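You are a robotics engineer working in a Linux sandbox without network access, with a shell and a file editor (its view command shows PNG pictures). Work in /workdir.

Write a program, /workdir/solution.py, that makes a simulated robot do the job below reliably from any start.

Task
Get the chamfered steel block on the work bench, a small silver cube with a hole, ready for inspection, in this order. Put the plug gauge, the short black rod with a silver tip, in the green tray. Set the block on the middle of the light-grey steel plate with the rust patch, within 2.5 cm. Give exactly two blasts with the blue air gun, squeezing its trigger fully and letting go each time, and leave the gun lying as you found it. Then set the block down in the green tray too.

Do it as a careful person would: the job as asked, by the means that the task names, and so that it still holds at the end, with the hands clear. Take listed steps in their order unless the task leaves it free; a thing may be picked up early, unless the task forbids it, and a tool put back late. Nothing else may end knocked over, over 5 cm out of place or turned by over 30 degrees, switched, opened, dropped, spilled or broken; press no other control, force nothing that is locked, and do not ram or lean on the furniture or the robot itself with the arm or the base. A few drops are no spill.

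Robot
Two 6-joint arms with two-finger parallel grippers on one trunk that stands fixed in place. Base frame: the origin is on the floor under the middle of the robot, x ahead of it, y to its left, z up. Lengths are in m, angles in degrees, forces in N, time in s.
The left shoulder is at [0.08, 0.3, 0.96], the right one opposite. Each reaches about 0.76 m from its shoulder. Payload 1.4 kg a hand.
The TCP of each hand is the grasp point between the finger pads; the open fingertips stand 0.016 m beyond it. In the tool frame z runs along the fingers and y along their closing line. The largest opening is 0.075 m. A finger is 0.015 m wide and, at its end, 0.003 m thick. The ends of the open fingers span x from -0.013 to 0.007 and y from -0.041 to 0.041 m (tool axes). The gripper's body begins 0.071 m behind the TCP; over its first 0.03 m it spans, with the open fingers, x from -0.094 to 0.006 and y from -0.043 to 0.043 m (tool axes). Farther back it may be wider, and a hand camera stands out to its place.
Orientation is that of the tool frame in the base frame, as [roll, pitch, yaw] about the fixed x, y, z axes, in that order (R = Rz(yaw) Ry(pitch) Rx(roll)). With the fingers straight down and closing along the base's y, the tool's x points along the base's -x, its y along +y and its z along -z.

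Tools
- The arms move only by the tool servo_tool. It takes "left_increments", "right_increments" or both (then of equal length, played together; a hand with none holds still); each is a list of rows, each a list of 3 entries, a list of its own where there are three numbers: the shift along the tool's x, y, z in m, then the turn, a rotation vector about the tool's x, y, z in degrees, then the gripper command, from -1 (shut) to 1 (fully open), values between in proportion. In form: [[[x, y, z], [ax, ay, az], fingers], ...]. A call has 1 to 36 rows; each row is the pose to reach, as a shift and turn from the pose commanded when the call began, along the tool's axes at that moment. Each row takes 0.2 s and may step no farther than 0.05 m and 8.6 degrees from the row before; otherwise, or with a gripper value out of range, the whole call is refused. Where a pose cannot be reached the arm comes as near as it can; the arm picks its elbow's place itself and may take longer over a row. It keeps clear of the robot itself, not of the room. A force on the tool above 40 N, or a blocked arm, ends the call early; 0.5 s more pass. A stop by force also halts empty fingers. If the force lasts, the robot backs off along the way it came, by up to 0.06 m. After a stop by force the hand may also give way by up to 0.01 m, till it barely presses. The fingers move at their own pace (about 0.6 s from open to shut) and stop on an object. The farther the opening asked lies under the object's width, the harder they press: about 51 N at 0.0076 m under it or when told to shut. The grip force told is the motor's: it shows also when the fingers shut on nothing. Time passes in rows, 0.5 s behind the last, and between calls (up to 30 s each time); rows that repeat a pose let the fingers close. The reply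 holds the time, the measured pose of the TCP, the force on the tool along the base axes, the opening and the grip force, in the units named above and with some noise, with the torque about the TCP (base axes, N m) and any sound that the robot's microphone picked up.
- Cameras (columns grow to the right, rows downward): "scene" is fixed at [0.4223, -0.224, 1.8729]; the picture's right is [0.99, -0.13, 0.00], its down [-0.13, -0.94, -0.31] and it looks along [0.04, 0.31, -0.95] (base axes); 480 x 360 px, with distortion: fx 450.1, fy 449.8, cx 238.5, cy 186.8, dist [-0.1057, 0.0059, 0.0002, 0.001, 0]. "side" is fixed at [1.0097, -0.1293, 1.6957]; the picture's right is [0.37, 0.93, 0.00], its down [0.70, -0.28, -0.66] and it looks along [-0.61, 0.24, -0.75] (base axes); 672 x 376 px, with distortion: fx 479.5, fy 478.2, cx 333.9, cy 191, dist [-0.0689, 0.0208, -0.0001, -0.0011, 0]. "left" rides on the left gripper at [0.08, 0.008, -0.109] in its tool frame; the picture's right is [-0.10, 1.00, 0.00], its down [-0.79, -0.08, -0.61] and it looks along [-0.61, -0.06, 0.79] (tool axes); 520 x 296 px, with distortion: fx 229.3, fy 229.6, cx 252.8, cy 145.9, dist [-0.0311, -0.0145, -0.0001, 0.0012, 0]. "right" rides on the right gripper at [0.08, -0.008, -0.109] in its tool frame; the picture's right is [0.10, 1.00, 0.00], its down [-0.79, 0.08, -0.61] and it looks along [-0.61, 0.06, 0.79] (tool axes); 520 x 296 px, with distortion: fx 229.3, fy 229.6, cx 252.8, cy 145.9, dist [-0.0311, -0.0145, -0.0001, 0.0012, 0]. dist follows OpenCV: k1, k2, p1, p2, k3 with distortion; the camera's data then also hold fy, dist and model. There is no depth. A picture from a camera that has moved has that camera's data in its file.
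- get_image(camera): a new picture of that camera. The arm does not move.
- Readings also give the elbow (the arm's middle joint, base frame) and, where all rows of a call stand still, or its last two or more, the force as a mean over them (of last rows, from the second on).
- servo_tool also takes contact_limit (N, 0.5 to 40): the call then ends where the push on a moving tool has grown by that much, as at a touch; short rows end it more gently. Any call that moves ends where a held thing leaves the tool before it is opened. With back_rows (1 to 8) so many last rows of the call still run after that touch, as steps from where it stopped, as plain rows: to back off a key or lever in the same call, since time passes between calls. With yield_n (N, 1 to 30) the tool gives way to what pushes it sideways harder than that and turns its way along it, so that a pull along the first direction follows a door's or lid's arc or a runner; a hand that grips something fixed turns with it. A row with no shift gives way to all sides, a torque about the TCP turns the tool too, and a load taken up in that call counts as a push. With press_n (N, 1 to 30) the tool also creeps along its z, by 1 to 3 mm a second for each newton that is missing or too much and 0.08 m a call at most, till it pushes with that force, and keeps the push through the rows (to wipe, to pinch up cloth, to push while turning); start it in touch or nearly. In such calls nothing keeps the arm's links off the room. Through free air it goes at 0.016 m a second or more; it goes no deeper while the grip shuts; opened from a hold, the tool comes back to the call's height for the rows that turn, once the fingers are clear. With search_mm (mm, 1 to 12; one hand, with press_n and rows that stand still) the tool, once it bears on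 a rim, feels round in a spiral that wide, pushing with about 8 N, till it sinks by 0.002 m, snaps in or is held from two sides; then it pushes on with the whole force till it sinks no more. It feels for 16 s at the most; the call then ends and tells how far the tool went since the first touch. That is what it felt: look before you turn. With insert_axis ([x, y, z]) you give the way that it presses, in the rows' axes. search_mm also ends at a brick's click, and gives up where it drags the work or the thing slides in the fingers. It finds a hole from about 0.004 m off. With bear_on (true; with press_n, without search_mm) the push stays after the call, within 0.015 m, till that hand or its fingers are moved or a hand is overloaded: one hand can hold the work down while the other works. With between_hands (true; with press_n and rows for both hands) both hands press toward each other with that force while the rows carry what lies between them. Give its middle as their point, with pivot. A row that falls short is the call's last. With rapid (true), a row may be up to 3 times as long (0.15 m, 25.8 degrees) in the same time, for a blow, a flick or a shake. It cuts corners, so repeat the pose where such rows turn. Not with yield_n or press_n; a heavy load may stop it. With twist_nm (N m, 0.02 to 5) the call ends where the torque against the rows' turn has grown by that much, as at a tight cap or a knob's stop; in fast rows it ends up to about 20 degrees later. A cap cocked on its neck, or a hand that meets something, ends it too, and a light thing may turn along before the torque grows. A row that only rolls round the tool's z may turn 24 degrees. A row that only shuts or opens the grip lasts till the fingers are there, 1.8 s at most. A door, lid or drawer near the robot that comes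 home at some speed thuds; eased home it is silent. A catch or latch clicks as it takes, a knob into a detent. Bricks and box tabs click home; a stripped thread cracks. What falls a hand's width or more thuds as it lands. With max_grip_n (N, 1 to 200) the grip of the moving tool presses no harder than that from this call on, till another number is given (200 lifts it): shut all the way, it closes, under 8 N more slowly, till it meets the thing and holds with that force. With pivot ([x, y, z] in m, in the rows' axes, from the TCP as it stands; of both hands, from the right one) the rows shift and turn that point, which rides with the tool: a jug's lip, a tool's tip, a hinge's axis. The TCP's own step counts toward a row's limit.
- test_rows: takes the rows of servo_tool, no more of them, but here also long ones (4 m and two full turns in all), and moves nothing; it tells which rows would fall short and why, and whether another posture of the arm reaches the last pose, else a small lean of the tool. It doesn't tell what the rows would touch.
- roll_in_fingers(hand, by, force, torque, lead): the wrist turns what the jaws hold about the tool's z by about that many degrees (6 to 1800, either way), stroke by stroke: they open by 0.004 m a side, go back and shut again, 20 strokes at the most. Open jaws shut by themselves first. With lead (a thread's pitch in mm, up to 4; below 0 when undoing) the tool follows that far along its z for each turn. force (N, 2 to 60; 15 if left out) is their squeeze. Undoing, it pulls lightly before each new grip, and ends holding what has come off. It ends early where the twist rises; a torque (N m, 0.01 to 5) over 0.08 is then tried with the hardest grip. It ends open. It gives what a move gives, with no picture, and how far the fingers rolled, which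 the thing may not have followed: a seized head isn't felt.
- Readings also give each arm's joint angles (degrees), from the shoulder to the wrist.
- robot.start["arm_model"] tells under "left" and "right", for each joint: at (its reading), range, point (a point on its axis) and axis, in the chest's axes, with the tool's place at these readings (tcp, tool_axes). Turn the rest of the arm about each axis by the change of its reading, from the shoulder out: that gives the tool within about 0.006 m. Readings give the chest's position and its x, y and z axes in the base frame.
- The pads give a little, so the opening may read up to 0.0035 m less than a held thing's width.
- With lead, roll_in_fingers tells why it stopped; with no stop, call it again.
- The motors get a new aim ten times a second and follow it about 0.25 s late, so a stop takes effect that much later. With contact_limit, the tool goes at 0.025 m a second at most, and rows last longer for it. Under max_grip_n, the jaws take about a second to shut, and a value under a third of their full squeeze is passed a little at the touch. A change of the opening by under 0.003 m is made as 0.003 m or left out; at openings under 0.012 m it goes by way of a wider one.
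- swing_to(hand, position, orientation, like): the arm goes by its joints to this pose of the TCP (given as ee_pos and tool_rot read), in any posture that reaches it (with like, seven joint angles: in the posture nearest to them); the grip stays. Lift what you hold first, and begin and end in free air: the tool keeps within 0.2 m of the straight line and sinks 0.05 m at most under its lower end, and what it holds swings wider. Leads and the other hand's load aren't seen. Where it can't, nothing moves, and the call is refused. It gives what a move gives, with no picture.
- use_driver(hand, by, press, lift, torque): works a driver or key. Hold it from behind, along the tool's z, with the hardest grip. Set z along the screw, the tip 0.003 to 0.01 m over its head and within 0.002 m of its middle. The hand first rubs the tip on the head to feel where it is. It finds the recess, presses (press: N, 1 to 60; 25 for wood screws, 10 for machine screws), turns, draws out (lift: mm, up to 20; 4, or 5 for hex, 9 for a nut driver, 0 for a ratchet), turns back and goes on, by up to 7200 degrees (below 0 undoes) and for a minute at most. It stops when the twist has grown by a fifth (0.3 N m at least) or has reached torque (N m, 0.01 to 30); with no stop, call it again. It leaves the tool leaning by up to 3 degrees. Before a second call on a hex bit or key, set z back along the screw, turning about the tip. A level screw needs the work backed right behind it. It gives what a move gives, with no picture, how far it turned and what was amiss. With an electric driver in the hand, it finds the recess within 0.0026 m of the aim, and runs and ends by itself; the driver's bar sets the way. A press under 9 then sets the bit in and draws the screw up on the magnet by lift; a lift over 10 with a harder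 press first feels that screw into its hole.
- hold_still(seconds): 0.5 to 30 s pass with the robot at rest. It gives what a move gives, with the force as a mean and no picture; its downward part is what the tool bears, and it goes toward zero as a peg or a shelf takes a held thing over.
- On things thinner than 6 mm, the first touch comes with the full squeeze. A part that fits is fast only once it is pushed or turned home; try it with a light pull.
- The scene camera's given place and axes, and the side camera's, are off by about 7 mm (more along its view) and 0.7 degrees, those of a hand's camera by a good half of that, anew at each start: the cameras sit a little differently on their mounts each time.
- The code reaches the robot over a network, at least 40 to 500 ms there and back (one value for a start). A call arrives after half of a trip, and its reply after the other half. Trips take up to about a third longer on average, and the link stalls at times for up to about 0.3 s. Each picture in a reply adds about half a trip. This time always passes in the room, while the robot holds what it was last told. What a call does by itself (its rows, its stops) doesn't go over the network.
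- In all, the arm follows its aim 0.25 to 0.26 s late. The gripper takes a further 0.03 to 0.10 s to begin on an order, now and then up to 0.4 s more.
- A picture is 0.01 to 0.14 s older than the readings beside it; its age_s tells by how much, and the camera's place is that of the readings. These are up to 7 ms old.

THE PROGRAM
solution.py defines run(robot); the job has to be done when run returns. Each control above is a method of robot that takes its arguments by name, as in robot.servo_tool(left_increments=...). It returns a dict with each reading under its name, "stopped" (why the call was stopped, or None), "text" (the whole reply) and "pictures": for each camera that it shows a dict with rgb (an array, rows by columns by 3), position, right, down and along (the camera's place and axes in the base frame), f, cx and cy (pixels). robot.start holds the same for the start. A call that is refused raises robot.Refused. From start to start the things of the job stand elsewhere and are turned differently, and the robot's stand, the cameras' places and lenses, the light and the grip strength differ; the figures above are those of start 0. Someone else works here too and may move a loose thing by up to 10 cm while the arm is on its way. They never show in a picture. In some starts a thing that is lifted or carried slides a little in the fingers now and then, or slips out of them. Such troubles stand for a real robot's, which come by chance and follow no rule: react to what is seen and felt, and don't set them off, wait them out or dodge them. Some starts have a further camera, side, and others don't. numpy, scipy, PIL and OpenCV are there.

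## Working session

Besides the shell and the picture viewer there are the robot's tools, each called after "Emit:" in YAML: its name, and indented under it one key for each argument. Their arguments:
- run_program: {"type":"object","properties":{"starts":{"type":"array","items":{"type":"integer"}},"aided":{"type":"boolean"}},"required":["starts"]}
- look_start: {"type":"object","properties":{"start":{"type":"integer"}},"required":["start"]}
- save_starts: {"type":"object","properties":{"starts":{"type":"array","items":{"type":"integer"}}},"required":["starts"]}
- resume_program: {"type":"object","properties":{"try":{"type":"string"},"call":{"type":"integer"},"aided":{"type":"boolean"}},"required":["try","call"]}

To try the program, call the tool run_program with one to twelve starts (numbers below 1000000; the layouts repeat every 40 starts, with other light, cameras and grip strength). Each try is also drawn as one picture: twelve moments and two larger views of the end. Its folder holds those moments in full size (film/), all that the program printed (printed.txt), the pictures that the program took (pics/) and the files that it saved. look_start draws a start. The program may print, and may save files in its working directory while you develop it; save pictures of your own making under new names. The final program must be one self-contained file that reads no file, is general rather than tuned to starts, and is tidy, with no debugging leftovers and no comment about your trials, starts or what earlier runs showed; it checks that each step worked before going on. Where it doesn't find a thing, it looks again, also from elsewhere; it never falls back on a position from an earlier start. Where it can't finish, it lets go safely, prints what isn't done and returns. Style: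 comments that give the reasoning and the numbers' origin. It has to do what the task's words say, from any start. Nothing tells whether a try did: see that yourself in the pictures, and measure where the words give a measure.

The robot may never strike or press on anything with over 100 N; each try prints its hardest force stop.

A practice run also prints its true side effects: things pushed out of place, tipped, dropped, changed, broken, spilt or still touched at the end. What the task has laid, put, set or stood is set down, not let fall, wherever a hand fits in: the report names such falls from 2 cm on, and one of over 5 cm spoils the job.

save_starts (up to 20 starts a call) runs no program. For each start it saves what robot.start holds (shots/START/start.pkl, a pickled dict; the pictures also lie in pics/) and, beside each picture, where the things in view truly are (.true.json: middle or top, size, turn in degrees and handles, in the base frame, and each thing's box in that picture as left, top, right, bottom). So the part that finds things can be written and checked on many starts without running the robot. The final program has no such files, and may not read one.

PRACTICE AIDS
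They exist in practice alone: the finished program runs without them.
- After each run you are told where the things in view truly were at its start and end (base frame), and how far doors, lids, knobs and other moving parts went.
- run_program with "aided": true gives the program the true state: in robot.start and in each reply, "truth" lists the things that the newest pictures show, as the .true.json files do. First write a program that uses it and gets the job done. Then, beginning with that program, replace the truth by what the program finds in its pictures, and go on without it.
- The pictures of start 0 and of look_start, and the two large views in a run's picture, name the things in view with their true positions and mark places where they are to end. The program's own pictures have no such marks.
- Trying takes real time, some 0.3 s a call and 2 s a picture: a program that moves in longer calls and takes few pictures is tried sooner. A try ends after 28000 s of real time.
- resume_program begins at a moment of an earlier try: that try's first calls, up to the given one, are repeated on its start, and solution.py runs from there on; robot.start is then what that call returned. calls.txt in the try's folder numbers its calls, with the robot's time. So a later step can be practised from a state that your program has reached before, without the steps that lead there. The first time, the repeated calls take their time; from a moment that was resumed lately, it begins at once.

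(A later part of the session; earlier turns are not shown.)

```bash
cd /workdir/src; cat p0_head.py p1*.py p2*.py
```

```text
"""Get the steel block ready for inspection.

Order of work: plug gauge into the tray, block onto the plate, two blasts of the air gun,
block into the tray.

The fixed scene camera serves as the map: every thing is found in it by its outline. The arms'
readings are off by several degrees, so each hand finds out where it truly is by matching the
bench's grain in its own camera with that map. All planning is done in the map's frame.
Lengths are in m and angles in radians, unless a name or a comment says otherwise.
"""
import copy
import re
from contextlib import suppress
from dataclasses import dataclass, field, replace
from functools import partial

import cv2
import numpy as np
from scipy.spatial.transform import Rotation

MM = 0.001
DEG = np.pi / 180
UP = np.array([0.0, 0.0, 1.0])

# Height of the bench top. It only fixes the plane of the map: the hands measure their own height
# above the real surface with their cameras.
BENCH = 0.900


class Unfinished(Exception):
    """The job can't be carried on; the message says why."""


def turn(axis, angle):
    """Rotation matrices about the x (0), y (1) or z (2) axis, for one angle or an array of them."""
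    angle = np.asarray(angle, float)
    i, j = (axis + 1) % 3, (axis + 2) % 3
    matrix = np.zeros(angle.shape + (3, 3))
    matrix[..., axis, axis] = 1
    matrix[..., i, i] = matrix[..., j, j] = np.cos(angle)
    matrix[..., j, i] = np.sin(angle)
    matrix[..., i, j] = -np.sin(angle)
    return matrix


def wrap(angle, period=2 * np.pi):
    return (angle + period / 2) % period - period / 2


def rotation_vector(matrix):
    return Rotation.from_matrix(matrix).as_rotvec()


def grid(*axes):
    """All combinations of the axes' values, one to a row."""
    return np.stack(np.meshgrid(*axes, indexing="ij"), -1).reshape(-1, len(axes))


def span(half, step):
    """Evenly spaced values from -half to half, with 0 among them."""
    count = int(round(half / step))
    return np.arange(-count, count + 1) * step


# ---------------------------------------------------------------------------------------------
# The things of the job, as sets of convex solids
# ---------------------------------------------------------------------------------------------

@dataclass
class Part:
    """A convex solid; `look` names the colour that sets it off from its surroundings."""
    corners: np.ndarray   # its plan, anticlockwise
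    top: float
    vertices: np.ndarray
    look: str


def prism(corners_mm, bottom_mm, top_mm, look=None):
    """The vertices are the top corners, then the bottom ones."""
    vertices = np.array([(x, y, z) for z in (top_mm, bottom_mm) for x, y in corners_mm]) * MM
    return Part(np.array(corners_mm) * MM, top_mm * MM, vertices, look)


def rod(x0, x1, radius, axis_height, look):
    ring = np.arange(8) * np.pi / 4
    vertices = np.array([(x, radius * np.cos(a), axis_height + radius * np.sin(a)) for x in (x0, x1) for a in ring])
    return Part(np.array(box(x0, x1, -radius, radius)) * MM, (axis_height + radius) * MM, vertices * MM, look)


def box(x0, x1, y0, y1):
    return [(x0, y0), (x1, y0), (x1, y1), (x0, y1)]


@dataclass(eq=False)
class Kind:
    name: str
    parts: list       # what a camera sees of it
    solids: list      # what a hand must keep clear of
    height: float     # level of the outline that is seen from above
    symmetry: float   # it looks the same after this turn
    colour: str       # colour of its middle, if that tells it from other things
    least: float      # outline score below which it counts as not found

    @property
    def width(self):
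        return 2 * self.solids[0].corners[:, 1].max()


# Sizes in mm, measured in rectified camera pictures.
_BLOCK = [prism(box(-21, 21, -21, 21), 0, 36, "any")]
_HOLE = prism([(7 * np.cos(a), 7 * np.sin(a)) for a in np.arange(8) * np.pi / 4], 36, 36, "dark")
BLOCK = Kind("block", _BLOCK + [_HOLE], _BLOCK, 0.036, np.pi / 2, None, 0.58)

GAUGE = Kind("plug gauge", [rod(-45, 15, 8.5, 9, "black"), rod(15, 45, 6, 9, "white")],
             [prism(box(-45, 45, -8.5, 8.5), 0, 17)], 0.010, 2 * np.pi, None, 0.74)

_PLATE = [prism(box(-70, 70, -50, 50), 0, 16, "any")]
PLATE = Kind("plate", _PLATE, _PLATE, 0.016, np.pi, "rust", 0.6)
PLATE_TOP = BENCH + 0.016

TRAY = Kind("tray", [prism(box(-130, 130, -100, 100), 0, 28, "green")],
            [prism(box(*wall), 0, 28) for wall in [(-130, 130, 94, 100), (-130, 130, -100, -94),
                                                   (124, 130, -100, 100), (-130, -124, -100, 100)]],
            0.028, np.pi, "green", 0.45)
TRAY_FLOOR = BENCH + 0.004
TRAY_OUTSIDE = np.array([0.130, 0.100])

# The gun lies on its side. Its origin is the trigger's hinge, with the nozzle along -x.
_GUN = [prism([(-21, -25), (48, -26), (25, -3), (-22, -2)], 3, 19, "blue"),      # barrel
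        prism([(48, -27), (111, 4), (101, 26), (25, -3)], 3, 19, "blue"),        # handle
        prism([(4, -2), (64, 33), (60, 39), (25, 19), (-1, 1)], 4, 16, "blue")]  # trigger
GUN = Kind("air gun", _GUN,
           [prism(part.corners / MM, 0, 22) for part in _GUN]
           + [prism(box(-128, -21, -16, -6), 0, 15),                             # nozzle
              prism([(108, 10), (150, 22), (146, 38), (104, 26)], 0, 17)],       # hose coupling
           0.017, 2 * np.pi, None, 0.58)


@dataclass
class Thing:
    """A kind of thing at a place: `at` is the middle of its underside."""
    kind: Kind
    at: np.ndarray
    yaw: float
    lean: np.ndarray = field(default_factory=lambda: np.eye(3))  # if it has fallen onto an edge
    score: float = 0.0

    def to_map(self, points):
        return self.at + np.asarray(points, float) @ (turn(2, self.yaw) @ self.lean).T

    def to_own(self, points):
        return (np.asarray(points, float) - self.at) @ (turn(2, self.yaw) @ self.lean)

    @property
    def vertices(self):
        return self.to_map(np.vstack([part.vertices for part in self.kind.solids]))

    @property
    def top(self):
        return self.vertices[:, 2].max()

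    @property
    def foot(self):
        """Under its middle, level with its lowest corner."""
        return np.array([*self.vertices.mean(0)[:2], self.vertices[:, 2].min()])

    def distance(self, points):
        """Distance of points from its solids (negative inside; a little short near corners)."""
        own = self.to_own(points)
        nearest = np.inf
        for part in self.kind.solids:
            side = np.roll(part.corners, -1, 0) - part.corners
            normals = side[:, ::-1] * [1, -1] / np.linalg.norm(side, axis=1)[:, None]
            beside = (own[..., :2] @ normals.T - (part.corners * normals).sum(1)).max(-1)
            above = own[..., 2] - part.top
            outside = np.hypot(np.maximum(beside, 0), np.maximum(above, 0))
            nearest = np.minimum(nearest, outside + np.minimum(np.maximum(beside, above), 0))
        return nearest


def gap(first, second):
    """Level distance between two things' middles."""
    return float(np.linalg.norm((first.at - second.at)[:2]))


def rested(thing, supports):
    """The block or the gauge at the height and lean at which its middle lies lowest."""
    if thing.kind is BLOCK:  # the underside is taken 3 mm smaller, as its place is known no better
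        underside, slopes = grid(span(0.018, 0.0045), span(0.018, 0.0045), [0]), grid(*[span(0.8, 0.05)] * 2, [0])
    else:
        underside, slopes = grid(span(0.042, 0.003), [0], [0]), grid(span(0.6, 0.02), [0], [0])
    points = Thing(thing.kind, np.array([*thing.at[:2], BENCH]), thing.yaw).to_map(underside)
    ground = np.full(len(points), BENCH)
    for support in supports:
        if support.kind is TRAY:
            ground[(abs(support.to_own(points)[:, :2]) < TRAY_OUTSIDE).all(1)] = TRAY_FLOOR
    for support in supports:
        ground = np.where(support.distance(points) <= 0, np.maximum(ground, support.top), ground)
    heights = (ground - slopes @ underside.T).max(1)
    best = (heights + MM * np.linalg.norm(slopes, axis=1)).argmin()
    lean = turn(1, -np.arctan(slopes[best, 0])) @ turn(0, np.arctan(slopes[best, 1]))
    return replace(thing, at=np.array([*thing.at[:2], heights[best]]), lean=lean)


# ---------------------------------------------------------------------------------------------
# Seeing
# ---------------------------------------------------------------------------------------------

def pick_pixels(image, pixels):
    """Bilinear values of an image at an array of (column, row); 0 outside it."""
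    flat = pixels.reshape(-1, pixels.shape[-2], 2).astype(np.float32)
    return cv2.remap(image, flat, None, cv2.INTER_LINEAR).reshape(pixels.shape[:-1] + image.shape[2:])


def log_colours(rgb, blur):
    """Differences of these are ratios, which exposure and a colour cast leave alone.
    The 12 levels added keep the noise of dark pixels down."""
    return np.log(cv2.GaussianBlur(rgb.astype(np.float32), (0, 0), blur) + 12)


def colour_maps(rgb, blur):
    red, green, blue = np.moveaxis(log_colours(rgb, blur), 2, 0)
    light = (red + green + blue) / 3
    # A lit facet of the black gauge can be as bright as what it lies on, and its shadow is
    # darker still. But bench, rust and paint are all tinted, while the gauge is plain grey.
    tinted = 5 * np.hypot(red - green, blue - green)
    return {"light": light, "dark": -light, "white": light - tinted, "black": -light / 2 - tinted,
            "blue": blue - red, "green": green - (red + blue) / 2, "rust": red - green}


def edge_fields(rgb, blur=0.8):
    """For each look, a field of vectors that point into it and reach length 1 at a clear edge.

    Bare steel may be brighter or darker than the bench. Its field, "any", holds the gradient
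    with its angle doubled, which is the same for both.
    """
    slope = {look: cv2.Sobel(image, cv2.CV_32F, 1, 0) / 8 + 1j * cv2.Sobel(image, cv2.CV_32F, 0, 1) / 8
             for look, image in colour_maps(rgb, blur).items()}
    # Slopes per pixel of 0.04 in brightness and 0.02 in colour stand out from grain and noise.
    fields = {look: g / np.hypot(abs(g), 0.02 if look in ("blue", "green") else 0.04) for look, g in slope.items()}
    light, blue = slope["light"], 2 * slope["blue"]
    fields["any"] = (light ** 2 + blue ** 2) / (abs(light) ** 2 + abs(blue) ** 2 + 0.04 ** 2)
    return {look: np.dstack([f.real, f.imag]).astype(np.float32) for look, f in fields.items()}


def field_direction(look, inward):
    """What the field of this look shows at an edge with these inward normals (complex numbers)."""
    inward = inward / np.maximum(abs(inward), 1e-9)
    direction = inward ** 2 if look == "any" else inward
    return np.stack([direction.real, direction.imag], -1)


class View:
    """A picture with its camera: `axes` has the columns right, down and along."""

    def __init__(self, picture):
        self.rgb = picture["rgb"]
        self.position = np.array(picture["position"], float)
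        self.axes = Rotation.from_matrix(
            np.array([picture["right"], picture["down"], picture["along"]]).T).as_matrix()
        self.lens = np.array([[picture["f"], 0, picture["cx"]],
                              [0, picture.get("fy", picture["f"]), picture["cy"]], [0, 0, 1]])
        self.distortion = np.array(picture.get("dist", np.zeros(5)), float)
        self.grey = np.log(self.rgb.astype(np.float32).mean(2) + 10)
        self.fields = edge_fields(self.rgb)
        self.clear = np.ones(self.rgb.shape[:2], np.uint8)  # 0 where the robot itself is in the way

    def placed(self, position, axes):
        view = copy.copy(self)
        view.position, view.axes = position, axes
        return view

    def project(self, points):
        local = (points - self.position) @ self.axes
        depth = np.maximum(local[..., 2], 1e-3)
        x, y = np.clip(local[..., 0] / depth, -4, 4), np.clip(local[..., 1] / depth, -4, 4)
        k1, k2, p1, p2, k3 = self.distortion
        r2 = np.minimum(x * x + y * y, 2.2)  # the polynomial folds back outside the picture
        radial = 1 + r2 * (k1 + r2 * (k2 + r2 * k3))
        bent = np.stack([x * radial + 2 * p1 * x * y + p2 * (r2 + 2 * x * x),
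                         y * radial + p1 * (r2 + 2 * y * y) + 2 * p2 * x * y], -1)
        return bent * np.diag(self.lens)[:2] + self.lens[:2, 2]

    def rays(self):
        """The direction of every pixel, in the camera's own axes."""
        rows, columns = self.rgb.shape[:2]
        pixels = grid(np.arange(rows), np.arange(columns))[:, None, ::-1].astype(np.float32)
        flat = cv2.undistortPoints(pixels, self.lens, self.distortion).reshape(rows, columns, 2)
        return np.dstack([flat, np.ones((rows, columns))])

    def cover(self, mask, points, margin):
        """Clear in a mask the outline of a convex solid, with a margin in pixels."""
        if ((points - self.position) @ self.axes[:, 2]).max() > 0:
            hull = cv2.convexHull(np.round(self.project(points)).astype(np.int32))
            cv2.fillConvexPoly(mask, hull, 0)
            cv2.polylines(mask, [hull], True, 0, 2 * margin + 1)

    def silhouette(self, thing, margin=0):
        mask = np.ones_like(self.clear)
        for part in thing.kind.parts:
            self.cover(mask, thing.to_map(part.vertices), margin)
        return mask == 0


class Backdrop:
    """The scene without one thing, pieced together from the pictures so far.

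    Black on a dark bench or steel on steel has a faint outline, but it still differs from what
    was there before.
    """

    def __init__(self, view, thing):
        self.colours = log_colours(view.rgb, 0.8)
        self.hidden = view.silhouette(thing, 3)  # here it still shows the thing itself

    def update(self, view, thing):
        free = ~view.silhouette(thing, 3)
        self.colours[free] = log_colours(view.rgb, 0.8)[free]
        self.hidden &= ~free

    def presence(self, view):
        """For each pixel, from 0 to 1: may the thing be there? Noise alone stays under 6 %."""
        change = log_colours(view.rgb, 0.8) - self.colours
        changed = np.clip((abs(change - np.median(change, axis=(0, 1))).max(2) - 0.06) / 0.1, 0, 1)
        return np.where(self.hidden, 1 - changed, changed).astype(np.float32) * view.clear


def outline(view, thing):
    """The edges of a thing that this view should show.

    For each part: its look, points along the edges, and the field's direction expected there.
    """
    edges = []
    for part in thing.kind.parts:
        vertices = thing.to_map(part.vertices)
        pixels = view.project(vertices).astype(np.float32)
        ring = cv2.convexHull(pixels, returnPoints=False).ravel()
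        sides = list(zip(ring, np.roll(ring, -1)))
        if part.look == "any":  # steel shows the whole rim of its top face, too
            count = len(part.corners)
            sides += [(i, (i + 1) % count) for i in range(count)
                      if (i, (i + 1) % count) not in sides and ((i + 1) % count, i) not in sides]
        points, inward = [], []
        for i, j in sides:
            along = complex(*(pixels[j] - pixels[i]))
            count = int(np.clip(abs(along) / 2, 1, 16))
            share = (np.arange(count)[:, None] + 0.5) / count
            points.append(vertices[i] + share * (vertices[j] - vertices[i]))
            inward += [1j * along] * count
        edges.append((part.look, np.vstack(points), field_direction(part.look, np.array(inward))))
    return edges


def outline_scores(view, thing, shifts):
    """How well the picture bears out the outline (1 at best) for each shift of the thing."""
    total, weight = 0.0, 0.0
    for look, points, direction in outline(view, thing):
        pixels = view.project(points + shifts[:, None])
        seen = pick_pixels(view.clear, pixels)
        agreement = ((pick_pixels(view.fields[look], pixels) * direction).sum(-1) * seen).sum(1)
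        # Up to a third of an outline may be hidden without loss. The root gives a small part,
        # such as the block's hole, more say than its length alone would.
        part_weight = np.sqrt(len(points))
        total += part_weight * agreement / np.maximum(seen.sum(1), len(points) * 2 / 3)
        weight += part_weight
    return total / weight


def two_toned(view, gauge):
    """From 0 to 1: is the tip brighter than the handle? On the gauge it is so by a factor of 1.6
    or more (0.5 in the logarithm), while a hose or a vice's bar is much the same all along."""
    handle, tip = [pick_pixels(view.grey, view.project(gauge.to_map(grid(along, span(0.002, 0.002), [0.012])))).mean()
                   for along in (np.linspace(-0.04, 0.01, 8), np.linspace(0.02, 0.04, 5))]
    return float(np.clip((tip - handle) / 0.5, 0, 1))


def best_fit(view, thing, reach, step, turns):
    """The best pose on a grid round the thing's present one."""
    shifts = grid(span(reach, step), span(reach, step), [0])
    fits = []
    for yaw in thing.yaw + np.asarray(turns):
        scores = outline_scores(view, replace(thing, yaw=yaw), shifts)
        best = scores.argmax()
        fits.append(replace(thing, at=thing.at + shifts[best], yaw=yaw, score=float(scores[best])))
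    return max(fits, key=lambda fit: fit.score)


def refine(view, thing):
    """Climb to the nearest pose that fits better than all round it."""
    for _ in range(3):
        before, thing = thing, best_fit(view, thing, 0.009, 0.0015, span(6 * DEG, 2 * DEG))
        if gap(before, thing) < 0.006 and abs(before.yaw - thing.yaw) < 3 * DEG:
            break
    return best_fit(view, thing, 0.002, 0.0005, span(2 * DEG, 0.5 * DEG))


# The searched area is what the arms can reach, with room for half a tray round it.
SEARCH_CELL = 0.0025
SEARCH_X = np.arange(0.25, 1.00, SEARCH_CELL)
SEARCH_Y = np.arange(-0.60, 0.60, SEARCH_CELL)


def likely_places(view, kind, bonus, count=6):
    """Poses worth a closer look: the view is laid flat and the outline slid over it at each turn.
    `bonus` is a picture of what is to be added to the score of a thing at each pixel."""
    plane = grid(SEARCH_X, SEARCH_Y, [BENCH + kind.height]).reshape(len(SEARCH_X), len(SEARCH_Y), 3)
    pixels = view.project(plane)
    flat = pick_pixels(view.rgb, pixels)
    seen = cv2.erode(pick_pixels(view.clear, pixels), np.ones((7, 7)))
    fields = {look: cv2.split(vectors * seen[..., None]) for look, vectors in edge_fields(flat, 1.0).items()}
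    half = int(max(np.linalg.norm(part.corners, axis=1).max() for part in kind.parts) / SEARCH_CELL) + 2
    best = np.full(plane.shape[:2], -1.0)
    best_yaw = np.zeros_like(best)
    # One step of the turn moves the far end of the outline by less than two cells.
    for yaw in np.linspace(0, kind.symmetry, int(kind.symmetry * half / 1.8), endpoint=False):
        score = 0
        for part in kind.parts:
            corners = (part.corners @ turn(2, yaw)[:2, :2].T / SEARCH_CELL + half)[:, ::-1]
            kernel = np.zeros((2 * half + 1, 2 * half + 1, 2), np.float32)
            for start, end in zip(corners, np.roll(corners, -1, 0)):
                direction = field_direction(part.look, np.array(-1j * complex(*(end - start))))
                cv2.line(kernel, np.round(start).astype(int), np.round(end).astype(int), direction.tolist())
            kernel /= np.linalg.norm(kernel, axis=2).sum() * len(kind.parts)
            for component, weights in zip(fields[part.look], cv2.split(kernel)):
                score = score + cv2.filter2D(component, -1, weights, borderType=cv2.BORDER_CONSTANT)
        best_yaw[score > best] = yaw
        best = np.maximum(best, score)
    if kind.colour:
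        # Rust and green paint lie about 0.15 above the bench's level in their maps.
        tint = colour_maps(flat, 1.0)[kind.colour]
        tinted = np.clip((tint - np.median(tint[seen > 0])) / 0.15, 0, 1)
        best *= np.minimum(3 * cv2.GaussianBlur(tinted, (0, 0), half / 4), 1)
    best += cv2.GaussianBlur(pick_pixels(bonus, pixels), (0, 0), 2)
    peaks = np.argwhere(best == cv2.dilate(best, np.ones((11, 11))))
    peaks = sorted(peaks, key=lambda peak: -best[tuple(peak)])[:1 if kind.colour else count]
    return [Thing(kind, np.array([SEARCH_X[i], SEARCH_Y[j], BENCH]), best_yaw[i, j]) for i, j in peaks]
```

```bash
cd /workdir/src; cat p3*.py p4*.py
```

```text
# ---------------------------------------------------------------------------------------------
# The arm's geometry
# ---------------------------------------------------------------------------------------------

@dataclass
class Pose:
    """A place with its axes as columns, or an array of many."""
    at: np.ndarray
    axes: np.ndarray

    def __getitem__(self, index):
        return Pose(self.at[index], self.axes[index])

    @property
    def heading(self):
        """The way that the fingers point, seen from above."""
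        return np.arctan2(self.axes[..., 1, 2], self.axes[..., 0, 2])

    def to_map(self, points):
        return self.at[..., None, :] + np.asarray(points, float) @ np.swapaxes(self.axes, -1, -2)

    def shifted(self, shift):
        return Pose(self.at + shift, self.axes)

    def at_height(self, height):
        return Pose(self.at * [1, 1, 0] + height * UP, self.axes)

    def backed(self, distance):
        """Drawn back along the fingers, but at 45 degrees to the bench or more, so that even a
        flat hand comes in over what lies in front of a thing, such as the air hose."""
        way = -self.axes[..., 2]
        way[..., 2] = np.maximum(way[..., 2], np.hypot(way[..., 0], way[..., 1]))
        return self.shifted(distance * way / np.linalg.norm(way, axis=-1, keepdims=True))

    def towards(self, other, share):
        turned = Rotation.from_rotvec(share * rotation_vector(other.axes @ self.axes.T)).as_matrix()
        return Pose(self.at + share * (other.at - self.at), turned @ self.axes)

    def angle_to(self, other):
        return float(np.linalg.norm(rotation_vector(other.axes @ self.axes.T)))


def tool_axes(heading, tilt, roll=0.0):
    """Fingers tilted from straight down towards a heading; without roll they close level."""
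    return turn(2, heading) @ turn(1, np.pi - np.asarray(tilt)) @ turn(2, roll)


class Linkage:
    """Closed-form kinematics, with the sizes taken from the robot's arm model.

    A turntable carries three links in an upright plane, and then a wrist that yaws and rolls.
    The six joints are counted so that all are 0 with the arm stretched straight up.
    """

    def __init__(self, start, side):
        model = start["arm_model"][side]
        points = np.array(model["point"]) + start["chest position"]
        turntable, shoulder, _, elbow, pitch, on_yaw_axis, on_roll_axis = points
        roll_axis = np.array(model["axis"][6])
        wrist = on_roll_axis + roll_axis * (roll_axis @ (on_yaw_axis - on_roll_axis))
        links = np.diff([shoulder, elbow, pitch, wrist], axis=0)
        self.lengths = np.linalg.norm(links, axis=1)
        self.base = np.array([*turntable[:2], shoulder[2]])
        self.shoulder_offset = np.linalg.norm(shoulder - self.base)
        self.tool = np.array(model["tool_axes"]) @ (np.array(model["tcp"]) + start["chest position"] - wrist)
        # The forearm is cranked, so the elbow is straight at a reading above zero.
        crank = model["at"][3] * DEG - np.arccos(links[0] @ links[1] / (self.lengths[0] * self.lengths[1]))
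        ranges = np.delete(np.array(model["range"]), 2, axis=0) * DEG
        self.ranges = ranges + np.array([0, 0, -crank, crank, -np.pi / 2, 0])[:, None]

    def forward(self, joints):
        leans = np.cumsum(joints[1:4])
        table = turn(2, joints[0])
        wrist = self.base + table @ [self.shoulder_offset + self.lengths @ np.sin(leans), 0,
                                     self.lengths @ np.cos(leans)]
        axes = table @ turn(1, leans[-1]) @ turn(0, joints[4]) @ turn(2, joints[5])
        return Pose(wrist + axes @ self.tool, axes)

    def inverse(self, pose, least_bend=0.0):
        """The joints, and how much reach is to spare with the elbow bent by `least_bend`.

        A pose beyond that reach is drawn in level, keeping its height and its axes.
        """
        wrist = pose.at - pose.axes @ self.tool - self.base
        heading = np.arctan2(wrist[..., 1], wrist[..., 0])
        local = turn(2, -heading) @ pose.axes
        lean = np.arctan2(local[..., 0, 2], local[..., 2, 2]) % (2 * np.pi)
        yaw = -np.arcsin(local[..., 1, 2])
        roll = np.arctan2(local[..., 1, 0], local[..., 1, 1])
        upper, fore, short = self.lengths
        out = np.hypot(wrist[..., 0], wrist[..., 1]) - self.shoulder_offset - short * np.sin(lean)
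        up = wrist[..., 2] - short * np.cos(lean)
        longest = upper ** 2 + fore ** 2 + 2 * upper * fore * np.cos(least_bend)
        spare = np.sqrt(np.maximum(longest - up ** 2, 0)) - out
        out = out + np.minimum(spare, 0)
        bend = np.arccos(np.clip((out ** 2 + up ** 2 - upper ** 2 - fore ** 2) / (2 * upper * fore), -1, 1))
        shoulder = np.arctan2(out, up) - np.arctan2(fore * np.sin(bend), upper + fore * np.cos(bend))
        return np.stack([heading, shoulder, bend, lean - shoulder - bend, yaw, roll], -1), spare

    def reachable(self, pose, least_bend):
        """The nearest pose that the arm's controller takes without complaint."""
        joints, _ = self.inverse(pose, least_bend)
        return self.forward(np.clip(joints, self.ranges[:, 0] + DEG, self.ranges[:, 1] - DEG))


# The gripper in its tool frame. A finger's back lies this far behind its pad, from root to tip.
OPEN = 0.075
FINGER_Z = np.array([-66, -52, -46, -38, -30, -22, -15, -8, 0, 7, 14]) * MM
FINGER_BACK = np.array([23, 23, 20.2, 16.8, 13.5, 10.1, 7.1, 5.3, 4.0, 2.7, 1.5]) * MM
FINGER_FRONT = 0.007  # x of the face that is turned to the hand camera
FINGER_END = 0.016
BODY_POINTS = grid(np.linspace(-0.094, 0.006, 5), np.linspace(-0.043, 0.043, 5), [-0.071, -0.1, -0.13])


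def finger_corners(opening, side):
    """Points whose hull is one finger; it widens away from the camera towards its root."""
    return np.array([(x, side * (opening / 2 + y), z)
                     for z, back, far in [(FINGER_END, 0.002, -0.008), (-0.052, 0.023, -0.04), (-0.071, 0.023, -0.05)]
                     for x in (FINGER_FRONT, far) for y in (0, back)])


# ---------------------------------------------------------------------------------------------
# A hand that knows where it is
# ---------------------------------------------------------------------------------------------

def grain(grey, usable, fine):
    """The fine pattern of a picture with light and shade taken out, at even contrast."""
    usable = usable.astype(np.float32)

    def blurred(image, width):
        return (cv2.GaussianBlur(image * usable, (0, 0), width)
                / np.maximum(cv2.GaussianBlur(usable, (0, 0), width), 1e-3))

    pattern = blurred(grey, fine) - blurred(grey, 7)
    return pattern / np.sqrt(blurred(pattern ** 2, 10) + 1e-4) * usable


def match_grain(view, rays, scene, things, reach, half):
    """Spots of the bench top, the pixels at which a hand's view shows them, and how surely.

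    The scene picture is redrawn as the hand should see it. Patches of that, `half` pixels to
    each side, are then sought in the real view up to `reach` pixels away.
    """
    directions = rays @ view.axes.T
    per_drop = 1 / np.maximum(-directions[..., 2], 1e-3)
    ground = view.position + directions * (per_drop * (view.position[2] - BENCH))[..., None]
    bare, bare_in_scene = view.clear.copy(), scene.clear.copy()
    for thing in things:
        if thing.kind is TRAY:  # its stained floor serves as well as the bench
            inside = (abs(thing.to_own(ground)[..., :2]) < TRAY_OUTSIDE).all(-1)
            ground -= directions * (inside * per_drop * (TRAY_FLOOR - BENCH))[..., None]
        for part in thing.kind.solids:
            view.cover(bare, thing.to_map(part.vertices), 3)
            scene.cover(bare_in_scene, thing.to_map(part.vertices), 2)
    in_scene = scene.project(ground)
    near = np.linalg.norm(ground - view.position, axis=2) < 0.8
    usable = near & (bare > 0) & (pick_pixels(bare_in_scene, in_scene) > 0)
    seen = cv2.copyMakeBorder(grain(view.grey, usable, 1.5), *[reach] * 4, cv2.BORDER_CONSTANT)
    drawn = grain(pick_pixels(scene.grey, in_scene), usable, 1.0)
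    rows, columns = usable.shape
    matches = []
    for row, column in grid(np.arange(half, rows - half, 10), np.arange(half, columns - half, 10)):
        patch = np.s_[row - half:row + half + 1, column - half:column + half + 1]
        if not usable[row, column] or usable[patch].mean() < 0.8:
            continue
        area = seen[row - half:row + half + 1 + 2 * reach, column - half:column + half + 1 + 2 * reach]
        likeness = cv2.matchTemplate(area, drawn[patch], cv2.TM_CCOEFF_NORMED)
        _, best, _, (i, j) = cv2.minMaxLoc(likeness)
        if best > 0.4 and 0 < i < 2 * reach and 0 < j < 2 * reach:
            # A parabola through the peak and its neighbours gives fractions of a pixel.
            before, after = likeness[[j, j - 1], [i - 1, i]], likeness[[j, j + 1], [i + 1, i]]
            fraction = (before - after) / (2 * (before - 2 * best + after) - 1e-9)
            matches.append([*ground[row, column], *(fraction + [column + i - reach, row + j - reach]), best])
    matches = np.reshape(matches, (-1, 6))
    return matches[:, :3], matches[:, 3:5], matches[:, 5]


class Hand:
    """One arm with its gripper and camera. It is given poses in the map's frame.

    The readings' error is kept as six joint offsets and a shift of the map, in a Kalman filter
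    that each picture of the hand camera updates.
    """

    # At first: joints good to 2.5 degrees, and the map to the scene camera's 7 mm and 0.7 degrees
    # at 1 m. From one picture to the next, posture and load change the error by a tenth of that.
    FIRST_DOUBT = np.array([2.5 * DEG] * 6 + [0.014] * 3)
    DRIFT = FIRST_DOUBT / 10
    MOUNT_SHIFTS = grid(*[span(0.010, 0.001)] * 3)

    def __init__(self, robot, side):
        self.robot, self.side = robot, side
        self.linkage = Linkage(robot.start, side)
        self.errors = np.zeros(9)
        self.doubt = np.diag(self.FIRST_DOUBT ** 2)
        self.fingers = 1.0
        self.take(robot.start)
        self.aim, self.aim_is_guess = self.read, False
        camera = View(robot.start["pictures"][side])
        self.rays = camera.rays()
        self.mount = Pose(self.read.axes.T @ (camera.position - self.read.at), self.read.axes.T @ camera.axes)
        self.mount_votes = np.zeros(len(self.MOUNT_SHIFTS))
        self.mount_shift = np.zeros(3)

    # Readings

    def take(self, reply):
        self.read = Pose(np.array(reply[f"{self.side}_ee_pos"], float),
                         Rotation.from_euler("xyz", reply[f"{self.side}_tool_rot"], degrees=True).as_matrix())
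        self.opening = reply[f"{self.side}_opening"]
        self.reply = reply

    def in_map(self, read, errors):
        return self.linkage.forward(self.linkage.inverse(read)[0] + errors[:6]).shifted(errors[6:])

    def as_read(self, pose):
        joints, _ = self.linkage.inverse(pose.shifted(-self.errors[6:]))
        return self.linkage.forward(joints - self.errors[:6])

    @property
    def pose(self):
        return self.in_map(self.read, self.errors)

    def solids(self):
        """Sets of points whose hulls are the forearm, the gripper's body and the fingers."""
        pose, joint = self.pose, grid(*[[-0.04, 0.04]] * 3)
        elbow, wrist = joint + self.reply[f"{self.side}_elbow"], joint + pose.at - pose.axes @ self.linkage.tool
        return ([np.vstack([elbow, wrist]), np.vstack([wrist, pose.to_map(BODY_POINTS)])]
                + [pose.to_map(finger_corners(self.opening, side)) for side in (-1, 1)])

    # Looking

    def picture(self):
        return View(self.robot.get_image(camera=self.side)["pictures"][self.side])

    def on_tool(self, view):
        """The view placed in the tool's frame, with the gripper marked as being in the way."""
        view = view.placed(self.mount.at + self.mount_shift, self.mount.axes)
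        for side in (-1, 1):
            view.cover(view.clear, finger_corners(self.opening, side), 3)
        view.cover(view.clear, grid([0.006, -0.094], [-0.043, 0.043], [-0.1, -0.06]), 3)
        return view

    def look(self, scene, things):
        """Take a picture and learn from it. Returns the view, placed in the map, and whether
        the bench was recognised in it."""
        self.take(self.robot.hold_still(seconds=0.6))
        view = self.picture()
        axes = view.axes @ self.mount.axes.T
        read = Pose(view.position - axes @ self.mount.at, axes)
        if self.opening > OPEN - 0.003:
            self.find_fingers(view.placed(self.mount.at, self.mount.axes))
        on_tool = self.on_tool(view)

        def placed(errors):
            pose = self.in_map(read, errors)
            return view.placed(pose.to_map([on_tool.position])[0], pose.axes @ on_tool.axes)

        known = self.find_self(placed, scene, things)
        return placed(self.errors), known

    def find_fingers(self, view):
        """The camera sits some millimetres off its given place; the open fingers' backs show it."""
        z = np.linspace(-0.058, 0.014, 37)
        for side in (-1, 1):
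            back = side * (self.opening / 2 + np.interp(z, FINGER_Z, FINGER_BACK))
            points = np.column_stack([np.full_like(z, FINGER_FRONT), back, z])
            along = np.gradient(view.project(points) @ [1, 1j])
            direction = field_direction("dark", -side * 1j * along)
            seen = pick_pixels(view.fields["dark"], view.project(points - self.MOUNT_SHIFTS[:, None]))
            self.mount_votes += (seen * direction).sum(-1).mean(-1)
        self.mount_shift = self.MOUNT_SHIFTS[self.mount_votes.argmax()]

    def find_self(self, placed, scene, things):
        """Fit the errors to ever closer matches of the bench's grain."""
        prior = np.linalg.inv(self.doubt + np.diag(self.DRIFT ** 2))
        errors = self.errors
        # 36 pixels cover 6 degrees and a centimetre. Once the errors are known, a third will do.
        lost = np.allclose(errors, 0)
        for reach, half, spread in [(36 if lost else 14, 20, 3.0), (8, 16, 1.0), (4, 14, 0.7), (3, 14, 0.7)]:
            spots, pixels, likeness = match_grain(placed(errors), self.rays, scene, things, reach, half)
            if len(spots) < 10:
                return False
            miss = pixels - placed(errors).project(spots)
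            if reach > 8:  # a wide search gives many false matches: start from the largest flock
                apart = np.linalg.norm(miss - miss[:, None], axis=2)
                miss = miss - miss[(apart < 5).sum(1).argmax()]
            for _ in range(8):
                expected = placed(errors).project(spots)
                slope = np.stack([placed(errors + step).project(spots) - expected
                                  for step in 1e-5 * np.eye(9)], -1) / 1e-5
                # Patches overlap and share their faults, so each counts as good to 2 pixels only.
                weight = (likeness / 2) ** 2 / (1 + (miss ** 2).sum(1) / spread ** 2)
                information = prior + np.einsum("n,nij,nik->jk", weight, slope, slope)
                pull = np.einsum("n,nij,ni->j", weight, slope, pixels - expected) + prior @ (self.errors - errors)
                errors = errors + np.linalg.solve(information, pull)
                miss = pixels - placed(errors).project(spots)
        # Chance alone brings up to about 40 patches into line.
        if (np.linalg.norm(miss, axis=1) < 1.5).sum() < 50:
            return False
        self.errors, self.doubt = errors, np.linalg.inv(information)
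        return True

    def as_load(self, thing):
        """A thing just gripped, in the tool's frame; the fingers have squared and centred it."""
        pose = self.pose
        askew = wrap(pose.heading - thing.yaw, min(thing.kind.symmetry, np.pi))
        return Thing(thing.kind, (thing.at - pose.at) @ pose.axes * [1, 0, 1], 0.0,
                     pose.axes.T @ turn(2, thing.yaw + askew) @ thing.lean)

    def slide(self, load):
        """How far up or down a load has gone between the pads since it was gripped."""
        view = self.on_tool(self.picture())
        shifts = grid(span(0.003, 0.001), span(0.032, 0.001), span(0.012, 0.006)) @ view.axes.T
        # The full 30 mm or so that the pads allow have to fit better by 0.1 to be believed.
        scores = outline_scores(view, load, shifts) - np.linalg.norm(shifts, axis=1) / 0.3
        return abs(shifts[scores.argmax()] @ self.pose.axes[2])

    # Moving

    def drive(self, aims, **options):
        """Command these poses, one to a row. Returns why the robot stopped early, if it did."""
        while aims:
            rows = [[(self.aim.axes.T @ (aim.at - self.aim.at)).tolist(),
                     (rotation_vector(self.aim.axes.T @ aim.axes) / DEG).tolist(), self.fingers]
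                    for aim in aims[:36]]
            self.take(self.robot.servo_tool(**{f"{self.side}_increments": rows}, **options))
            if self.reply["stopped"]:
                self.aim, self.aim_is_guess = self.read, True
                return self.reply["stopped"]
            # A row that falls short is a call's last; the rest are sent again from there.
            short = re.search(r"out of reach.*?row (\d+)", self.reply["text"])
            done = int(short[1]) if short else len(rows)
            self.aim, aims = aims[done - 1], aims[done:]
        return None

    def steer(self, aims, **options):
        """Like drive, but the poses are kept within reach and cut into rows of legal length."""
        # Near a straight elbow, small torques read as huge forces, which stop an arm that lifts
        # the block. Keeping it bent by 28 degrees instead of 10 costs 16 mm of reach.
        laden = self.fingers == -1 and self.opening > 0.03
        rows = [self.aim]
        for aim in (self.linkage.reachable(aim, (28 if laden else 10) * DEG) for aim in aims):
            last = rows[-1]
            count = int(max(np.linalg.norm(aim.at - last.at) / 0.045, aim.angle_to(last) / (8 * DEG))) + 1
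            rows += [last.towards(aim, piece / count) for piece in range(1, count + 1)]
        return self.drive(rows[1:], **options)

    def move(self, *poses, speed=0.15):
        """Go through these poses on straight lines.

        The soft arm rests some way off its command. That lead is kept up, so that it is the
        hand which arrives at the pose, not the command.
        """
        lead_at, lead_axes = self.aim.at - self.read.at, self.read.axes.T @ self.aim.axes
        aims, last = [], self.pose
        for pose in poses:
            # Rows of 0.2 s, turning by 6 degrees at the most.
            count = int(max(np.linalg.norm(pose.at - last.at) / (0.2 * speed), last.angle_to(pose) / (6 * DEG))) + 1
            for piece in range(1, count + 1):
                read = self.as_read(last.towards(pose, piece / count))
                aims.append(Pose(read.at + lead_at, read.axes @ lead_axes))
            last = pose
        return self.steer(aims)

    def settle(self, pose, within=0.003, tries=4):
        """Take up what friction and load have left over."""
        for _ in range(tries):
            if np.linalg.norm(self.pose.at - pose.at) < within and self.pose.angle_to(pose) < 1.5 * DEG:
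                break
            stopped = self.move(pose, speed=0.05)
            if stopped:
                return stopped
        return None

    def rise(self, pose, step=1.0):
        """Go up to a pose. A load first has to bend the arm, by up to 5 cm, before it follows."""
        for _ in range(14):
            height = self.pose.at[2]
            if height > pose.at[2] - 0.003:
                break
            stopped = self.move(pose.at_height(min(pose.at[2], height + step)), speed=0.08)
            if stopped:
                return stopped
        return None

    @property
    def sag(self):
        """How far the hand hangs under its command; negative where it rests on something."""
        return self.aim.at[2] - self.read.at[2]

    def bear_down(self, pose, depth):
        """Sink towards a pose and past it, until the command lies `depth` under the resting hand."""
        for _ in range(14):
            before = self.pose.at[2]
            step = np.clip(self.sag + depth, 0.005, 0.012)
            stopped = self.move(pose.at_height(before - step), speed=0.04)
            if stopped or (self.sag < -depth and before - self.pose.at[2] < step / 2):
                return stopped
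        return "nothing was felt under the hand"

    def relax(self):
        """Take the push off whatever the hand rests on."""
        self.steer([self.aim.towards(self.read, share) for share in (0.3, 0.6, 0.9)])

    def set_fingers(self, opening):
        """Returns the robot's report, which names any sound that was heard."""
        self.fingers = 2 * opening / OPEN - 1
        self.drive([self.aim])
        heard = self.reply["text"]
        self.take(self.robot.hold_still(seconds=0.5))
        return heard + self.reply["text"]

    def posture(self, outward, radius, height, tilt):
        """A pose with the whole arm in one upright plane, turned outward from straight ahead."""
        heading = outward * np.sign(self.linkage.base[1])
        at = self.linkage.base + radius * np.array([np.cos(heading), np.sin(heading), 0])
        return Pose(np.array([at[0], at[1], height]), tool_axes(heading, tilt))

    def bearing(self, at):
        return np.arctan2(at[..., 1] - self.linkage.base[1], at[..., 0] - self.linkage.base[0])

    def park(self, outward=20 * DEG):
        """Up over the tallest things, and back beside the trunk, out of the scene camera's way."""
        parked = self.posture(outward, 0.30, BENCH + 0.15, 15 * DEG)
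        here = self.pose
        if np.linalg.norm(here.at - parked.at) > 0.04:
            self.move(here.at_height(max(here.at[2], BENCH + 0.11)), parked)
        if self.aim_is_guess:  # folded up like this, the arm rests within 3 mm of its command
            self.aim, self.aim_is_guess = self.read, False
```

```bash
cd /workdir/src; cat p5*.py
```

```text
# ---------------------------------------------------------------------------------------------
# Choosing poses
# ---------------------------------------------------------------------------------------------

APPROACH = 0.085  # a hand comes in along its fingers from this far; from there it sees what it is after
RELEASE = 0.022   # the fingers let go by opening this much, more than the 4 mm a side that the hand springs back

# The bench is nearly as high as the shoulders, so the farther a thing lies, the flatter the hand
# has to be. Beyond 58 degrees its camera would touch the bench.
TILTS = np.array([30, 35, 40, 44, 48, 52, 55, 58]) * DEG

CAMERA_POINTS = grid(span(0.011, 0.011), span(0.011, 0.011), [-0.022, -0.011, 0])  # a cube behind its lens


def finger_points(opening, shut):
    """Points in the space that the fingers sweep between two openings, for one opening or many."""
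    z, across, outward, side = grid(np.array([16, 10, 4, -3, -10, -25, -40, -55, -70]) * MM,
                                    [0, 0.5, 1], [0, 0.5, 1], [-1, 1]).T
    x = FINGER_FRONT + across * (np.interp(z, [-0.071, FINGER_END], [-0.05, -0.010]) - FINGER_FRONT)
    back = np.asarray(opening)[..., None] / 2 + np.interp(z, FINGER_Z, FINGER_BACK)
    return np.stack(np.broadcast_arrays(x, side * (shut / 2 + outward * (back - shut / 2)), z), -1)


def body_room(hand, poses, things):
    """How near the gripper's body and camera come to the bench or to a thing."""
    points = poses.to_map(np.vstack([BODY_POINTS, hand.mount.to_map(CAMERA_POINTS)]))
    return np.min([points[..., 2] - BENCH] + [thing.distance(points) for thing in things], axis=0).min(-1)


def finger_room(poses, fingers, things, level):
    """How near the fingers come to whatever stands higher than the level that they work on."""
    points = poses.to_map(fingers)
    distances = [thing.distance(points) for thing in things if thing.top > level + MM]
    return np.min([np.ones(points.shape[:-1])] + distances, axis=0).min(-1)


def want(value, ample):
    """0 where a value is ample, rising to 1 as it runs out."""
    return (1 - np.minimum(value, ample) / ample) ** 2


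def pose_costs(hand, poses, fingers, things, level):
    """Costs for being short of reach or of room; infinite for poses that can't be taken."""
    # The elbow stays bent by 13 degrees, both truly and by its reading; see Hand.steer.
    joints, spare = hand.linkage.inverse(poses.shifted(-hand.errors[6:]), 13 * DEG + max(hand.errors[2], 0))
    read, ranges = joints - hand.errors[:6], hand.linkage.ranges
    able = (spare > 0) & ((read > ranges[:, 0] + 6 * DEG) & (read < ranges[:, 1] - 6 * DEG)).all(-1)
    costs = np.full(len(able), np.inf)
    if able.any():
        fingers = np.broadcast_to(fingers, (len(able),) + fingers.shape[-2:])[able]
        body = np.minimum(*[body_room(hand, poses[able].backed(back), things) for back in (0, 0.025)])
        tips = np.minimum(*[finger_room(poses[able].backed(back), fingers, things, level) for back in (0, 0.025)])
        # The hand gets to within about 4 mm of a pose, so the last few millimetres count most.
        cramped = 4 * want(np.minimum(body, tips), 0.02) + 10 * want(tips, 0.006)
        stretched = want(spare[able], 0.025) + 4 * want(spare[able], 0.008)
        costs[able] = np.where((body > 0.005) & (tips > 0.002), cramped + stretched, np.inf)
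    return costs


def tip_drop(tilt):
    """How far the fingertips' lowest corner lies under the TCP."""
    return FINGER_END * np.cos(tilt) + FINGER_FRONT * np.sin(tilt)


def ahead(heading):
    return np.stack([np.cos(heading), np.sin(heading), np.zeros_like(heading)], -1)


def nearest(hands, thing):
    return min(hands, key=lambda hand: np.linalg.norm(hand.linkage.base - thing.at))


def grasp_poses(at, heading, tilt, short, height):
    """The TCP lies `short` before a point and `height` above it."""
    offset = UP * np.asarray(height)[..., None] - ahead(heading) * np.asarray(short)[..., None]
    return Pose(at + offset, tool_axes(heading, tilt))


def grasps(thing):
    """Poses and openings for taking the block or the gauge, with their costs.

    Either one turns into line with the closing fingers, so these may come a little askew.
    """
    if thing.kind is BLOCK:
        side, askew, tilt, short, height, opening = grid(
            np.arange(4) * np.pi / 2, span(16 * DEG, 8 * DEG), TILTS, [0.004, 0.009, 0.014],
            [0.008, 0.012, 0.016, 0.020, 0.024], [OPEN, 0.060]).T
        poses = grasp_poses(thing.vertices.mean(0), thing.yaw + side + askew, tilt, short, height)
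        slack = (opening - abs(poses.axes[..., 1] @ (thing.vertices - thing.vertices.mean(0)).T).max(1) * 2) / 2
        costs = (askew / (14 * DEG)) ** 2 + ((short - 0.004) / 0.009) ** 2 + ((height - 0.008) / 0.007) ** 2
    else:
        # Best by the handle near the rod's middle; in a narrow place by an end, or off its axis.
        side, askew, tilt, along, aside, opening = grid(
            [0, np.pi], span(24 * DEG, 6 * DEG), TILTS, [-0.012, -0.034, 0.034],
            span(0.003, 0.003), [0.055, 0.034, 0.025, 0.018]).T
        at = thing.to_map(np.column_stack([along, aside, 0 * along]))
        poses = grasp_poses(at, thing.yaw + side + askew, tilt, 0.006, tip_drop(tilt) + 0.002)
        slack = opening / 2 - np.where(along > 0, 0.006, 0.009) - abs(aside) - 0.012 * abs(np.sin(askew))
        costs = (askew / (18 * DEG)) ** 2 + 2 * (abs(along) > 0.02) + 100 * abs(aside)
    costs = costs + ((tilt - TILTS[0]) / 0.4) ** 2 + 4 * want(slack, 0.014) + 10 * want(slack, 0.005)
    return poses[slack > 0], opening[slack > 0], costs[slack > 0]


def carried(pose, thing, spot, swing):
    """Where a hand that has taken a thing at this pose must go to turn it and put it on a spot."""
    hold = pose.axes.T @ (thing.foot - pose.at) * [1, 0, 1]  # the fingers draw it into their middle
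    axes = turn(2, swing) @ pose.axes
    return Pose(spot - axes @ hold, axes)


def places(hand, kind, target, things):
    """Spots and headings at which a thing may be set down on the plate or in the tray, with costs."""
    if target.kind is PLATE:
        spots = grid(span(0.008, 0.004), span(0.008, 0.004), [PLATE_TOP - BENCH])
        costs = (np.linalg.norm(spots[:, :2], axis=1) / 0.007) ** 2
    else:
        spots = grid(span(0.09, 0.015), span(0.06, 0.015), [TRAY_FLOOR - BENCH])
        # The side by the plate is the shorter way, and keeps the hand off the vice on the other side.
        plate = next(thing for thing in things if thing.kind is PLATE)
        costs = 5 * np.linalg.norm(target.to_map(spots) - plate.at, axis=1)
    index, swing = grid(np.arange(len(spots)), span(40 * DEG, 10 * DEG)).T
    spots, costs = target.to_map(spots)[index.astype(int)], costs[index.astype(int)]
    headings = hand.bearing(spots) + swing
    rim = Pose(spots, turn(2, headings)).to_map(kind.solids[0].vertices * [1, 1, 0] + 0.005 * UP)
    rim = np.concatenate([rim, (rim + np.roll(rim, 1, 1)) / 2], 1)
    room = np.min([thing.distance(rim).min(-1) for thing in things if thing.kind is not PLATE], axis=0)
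    costs = np.where(room > 0.006, costs + 2 * want(room, 0.035) + 20 * want(room, 0.016) + 0.3 * swing ** 2, np.inf)
    return spots, headings, costs


@dataclass
class Plan:
    cost: float
    hand: Hand
    grasp: Pose
    opening: float
    target: Thing
    spot: np.ndarray   # where the middle of the thing's underside is to go
    swing: float       # by how much the hand turns it on the way


def transfers(hands, thing, target, things, missed=()):
    """For each hand, and each place on the target that it can reach, the best plan to get there.

    The hand keeps its tilt on the way, so that the thing lands as flat as it lay.
    """
    others = [other for other in things if other.kind is not thing.kind]
    poses, openings, grasp_costs = grasps(thing)
    for miss in missed:  # a grasp that has missed would miss again
        apart = sum(np.linalg.norm(poses.backed(back).at - miss.backed(back).at, axis=1) for back in (0, 0.05))
        grasp_costs = grasp_costs + 2 * want(apart, 0.03)
    # Grasps with the same tilt, height and overhang get to the same places: the best of each sort will do.
    hold = poses.at - thing.foot
    traits = np.column_stack([poses.axes[:, 2, 2], hold[:, 2], (hold * ahead(poses.heading)).sum(1) / 10])
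    _, sorts = np.unique(traits.round(3), axis=0, return_inverse=True)
    closing = finger_points(openings, np.where(thing.kind is BLOCK, BLOCK.width, 0.012))
    releasing = finger_points(thing.kind.width + RELEASE, thing.kind.width)
    plans = []
    for hand in hands:
        costs = grasp_costs + pose_costs(hand, poses, closing, others, thing.at[2])
        spots, headings, spot_costs = places(hand, thing.kind, target, others)
        if target.kind is PLATE:
            # The hand on the tray's side has to take it up again, so leave it square to that hand.
            next_hand = nearest(hands, next(other for other in others if other.kind is TRAY))
            askew = wrap(headings - next_hand.bearing(spots), np.pi / 2 if thing.kind is BLOCK else np.pi)
            spot_costs = spot_costs + 3 * askew ** 2
        totals, best = np.full(len(spots), np.inf), {}
        for grasp in sorted((np.where(sorts == sort, costs, np.inf).argmin() for sort in set(sorts)), key=costs.item):
            swings = headings - poses[grasp].heading
            tried = np.flatnonzero(costs[grasp] + spot_costs < totals)
            ends = carried(poses[grasp], thing, spots[tried], swings[tried])
            end_costs = costs[grasp] + spot_costs[tried] + pose_costs(hand, ends, releasing, others, spots[0, 2])
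            for place, cost in zip(tried, end_costs):
                if cost < totals[place]:
                    totals[place] = cost
                    best[place] = Plan(cost, hand, poses[grasp], openings[grasp], target, spots[place], swings[place])
        plans += best.values()
    return plans


def leave_room(plans, later):
    """Add to each plan what it will cost the best of the later ones to stay well away from its spot."""
    spots, costs = np.array([plan.spot for plan in later]), np.array([plan.cost for plan in later])
    for plan in plans:
        plan.cost += (costs + 30 * want(np.linalg.norm(spots - plan.spot, axis=1), 0.10)).min() - costs.min()


def carrying_height(hand, goal, hold, things):
    """The TCP's height on the lowest level path to a goal that clears everything by 15 mm.

    The underside of the load lies `hold` below the TCP. The lower it is carried, the less far it
    falls if it slips.
    """
    path = [hand.pose.towards(goal, share) for share in np.linspace(0, 1, 50)]
    path = Pose(np.array([pose.at for pose in path]), np.array([pose.axes for pose in path]))
    track = path.at_height(BENCH).at
    passed = [other.top for other in things if other.distance(track).min() < 0.06]
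    height = max(passed, default=BENCH) + hold + 0.015
    while body_room(hand, path.at_height(height), things).min() < 0.015:
        height += 0.003
    return height


def cheapest(hands, poses, costs_for):
    """The hand and the pose with the least cost, or None."""
    costs = np.array([costs_for(hand) for hand in hands])
    which, best = np.unravel_index(costs.argmin(), costs.shape)
    return (hands[which], poses[best]) if np.isfinite(costs.min()) else None


def plan_spread(hands, gauge, things):
    """For a gauge that has fallen against the plate, the tray or both, with no room for a finger
    beside it: a hand, and a pose for its shut fingers just off the gauge's end, or None."""
    walls = [thing for thing in things if thing.kind in (PLATE, TRAY) and thing.distance(gauge.vertices).min() < 0.012]
    if not walls:
        return None
    along, aside, side, askew, tilt = grid([-0.07, -0.058, 0.058, 0.07], span(0.010, 0.002), [0, np.pi],
                                           span(12 * DEG, 6 * DEG), TILTS).T
    at = gauge.to_map(np.column_stack([along, aside, 0 * along]))
    poses = grasp_poses(at, gauge.yaw + side + askew, tilt, 0.006, tip_drop(tilt) + 0.004)
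    # Pushed near a corner, a thing would turn more than it shifts.
    off_middle = np.linalg.norm(at - walls[0].at, axis=1)
    off_wall = np.max([wall.distance(at) for wall in walls], axis=0)
    costs = np.where(off_wall < 0.025, 100 * off_middle + 400 * off_wall + (askew / (12 * DEG)) ** 2
                     + ((tilt - TILTS[0]) / 0.4) ** 2, np.inf)
    return cheapest(hands, poses, lambda hand: costs + pose_costs(hand, poses, finger_points(0, 0), things, BENCH))


def plan_drag(hands, block, things):
    """For a block that no hand can grip where it lies: a hand, its pose, and the way to draw it.

    Rolled on its side, with its camera out of the way, a hand can lie flatter and so reach farther.
    The tip of its lower finger then presses on the middle of the block's top, or just short of it:
    pressed and drawn at its near edge, the block would tip over.
    """
    hand = nearest(hands, block)
    side, swing, tilt, short = grid([-1, 1], span(16 * DEG, 8 * DEG), np.arange(60, 85, 2) * DEG, [0, 0.006]).T
    axes = tool_axes(hand.bearing(block.at) + swing, tilt, -side * 70 * DEG)
    tips = np.column_stack([FINGER_FRONT + 0 * side, side * (OPEN / 2 + 0.002), 0.015 + short])
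    poses = Pose(block.to_map(UP * BLOCK.height) - np.einsum("nij,nj->ni", axes, tips), axes)
    fingers = finger_points(OPEN, OPEN)
    costs = (pose_costs(hand, poses, fingers, things, BENCH) + ((tilt - 60 * DEG) / (14 * DEG)) ** 2
             + swing ** 2 + 500 * short)
    pose = poses[costs.argmin()]
    heading, length = grid(hand.bearing(block.at) + span(105 * DEG, 15 * DEG), [0.02, 0.035, 0.05]).T
    ways = -ahead(heading) * length[:, None]
    rim = np.vstack([block.vertices, (block.vertices + np.roll(block.vertices, 1, 0)) / 2])
    swept = rim + np.linspace(0, 1, 6)[:, None, None, None] * ways[:, None]
    room = np.min([thing.distance(swept).min(-1) for thing in things], axis=0)
    # At 0.62 m from the turntable, with 35 mm free all round, the block is easy to grip.
    too_far = np.maximum(np.linalg.norm((block.at + ways - hand.linkage.base)[:, :2], axis=1) - 0.62, 0)
    way_costs = (150 * too_far + 6 * want(room[-1], 0.035) + 10 * length
                 + pose_costs(hand, Pose(pose.at + ways, np.tile(pose.axes, (len(ways), 1, 1))), fingers, things, BENCH))
    way_costs[room.min(0) < np.minimum(room[0], 0.006) - MM] = np.inf
    return (hand, pose, ways[way_costs.argmin()]) if np.isfinite(costs.min() + way_costs.min()) else None


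def plan_squeeze(hands, gun, things):
    """The hand and pose for pinching trigger and handle of the gun where it lies, or None.

    The fingers close near the trigger's end, where it has the most leverage. As they open, the
    trigger stays flat against its finger, so the gun ends up unturned if they come at the angle
    of the trigger's face, 35 degrees. At a larger angle they would spin the gun round.
    """
    askew, tilt = grid(np.array([-18, -12, -6, 0]) * DEG, TILTS).T
    poses = grasp_poses(gun.to_map([0.056, 0.012, 0]), gun.yaw + 35 * DEG + askew, tilt, 0.004, tip_drop(tilt) + 0.005)
    others = [other for other in things if other is not gun]
    costs = (askew / (6 * DEG)) ** 2 + ((tilt - TILTS[0]) / 0.4) ** 2
    return cheapest(hands, poses, lambda hand: costs + 4 * want(body_room(hand, poses, [gun]), 0.02)
                    + pose_costs(hand, poses, finger_points(OPEN, 0.04), others, BENCH))
```

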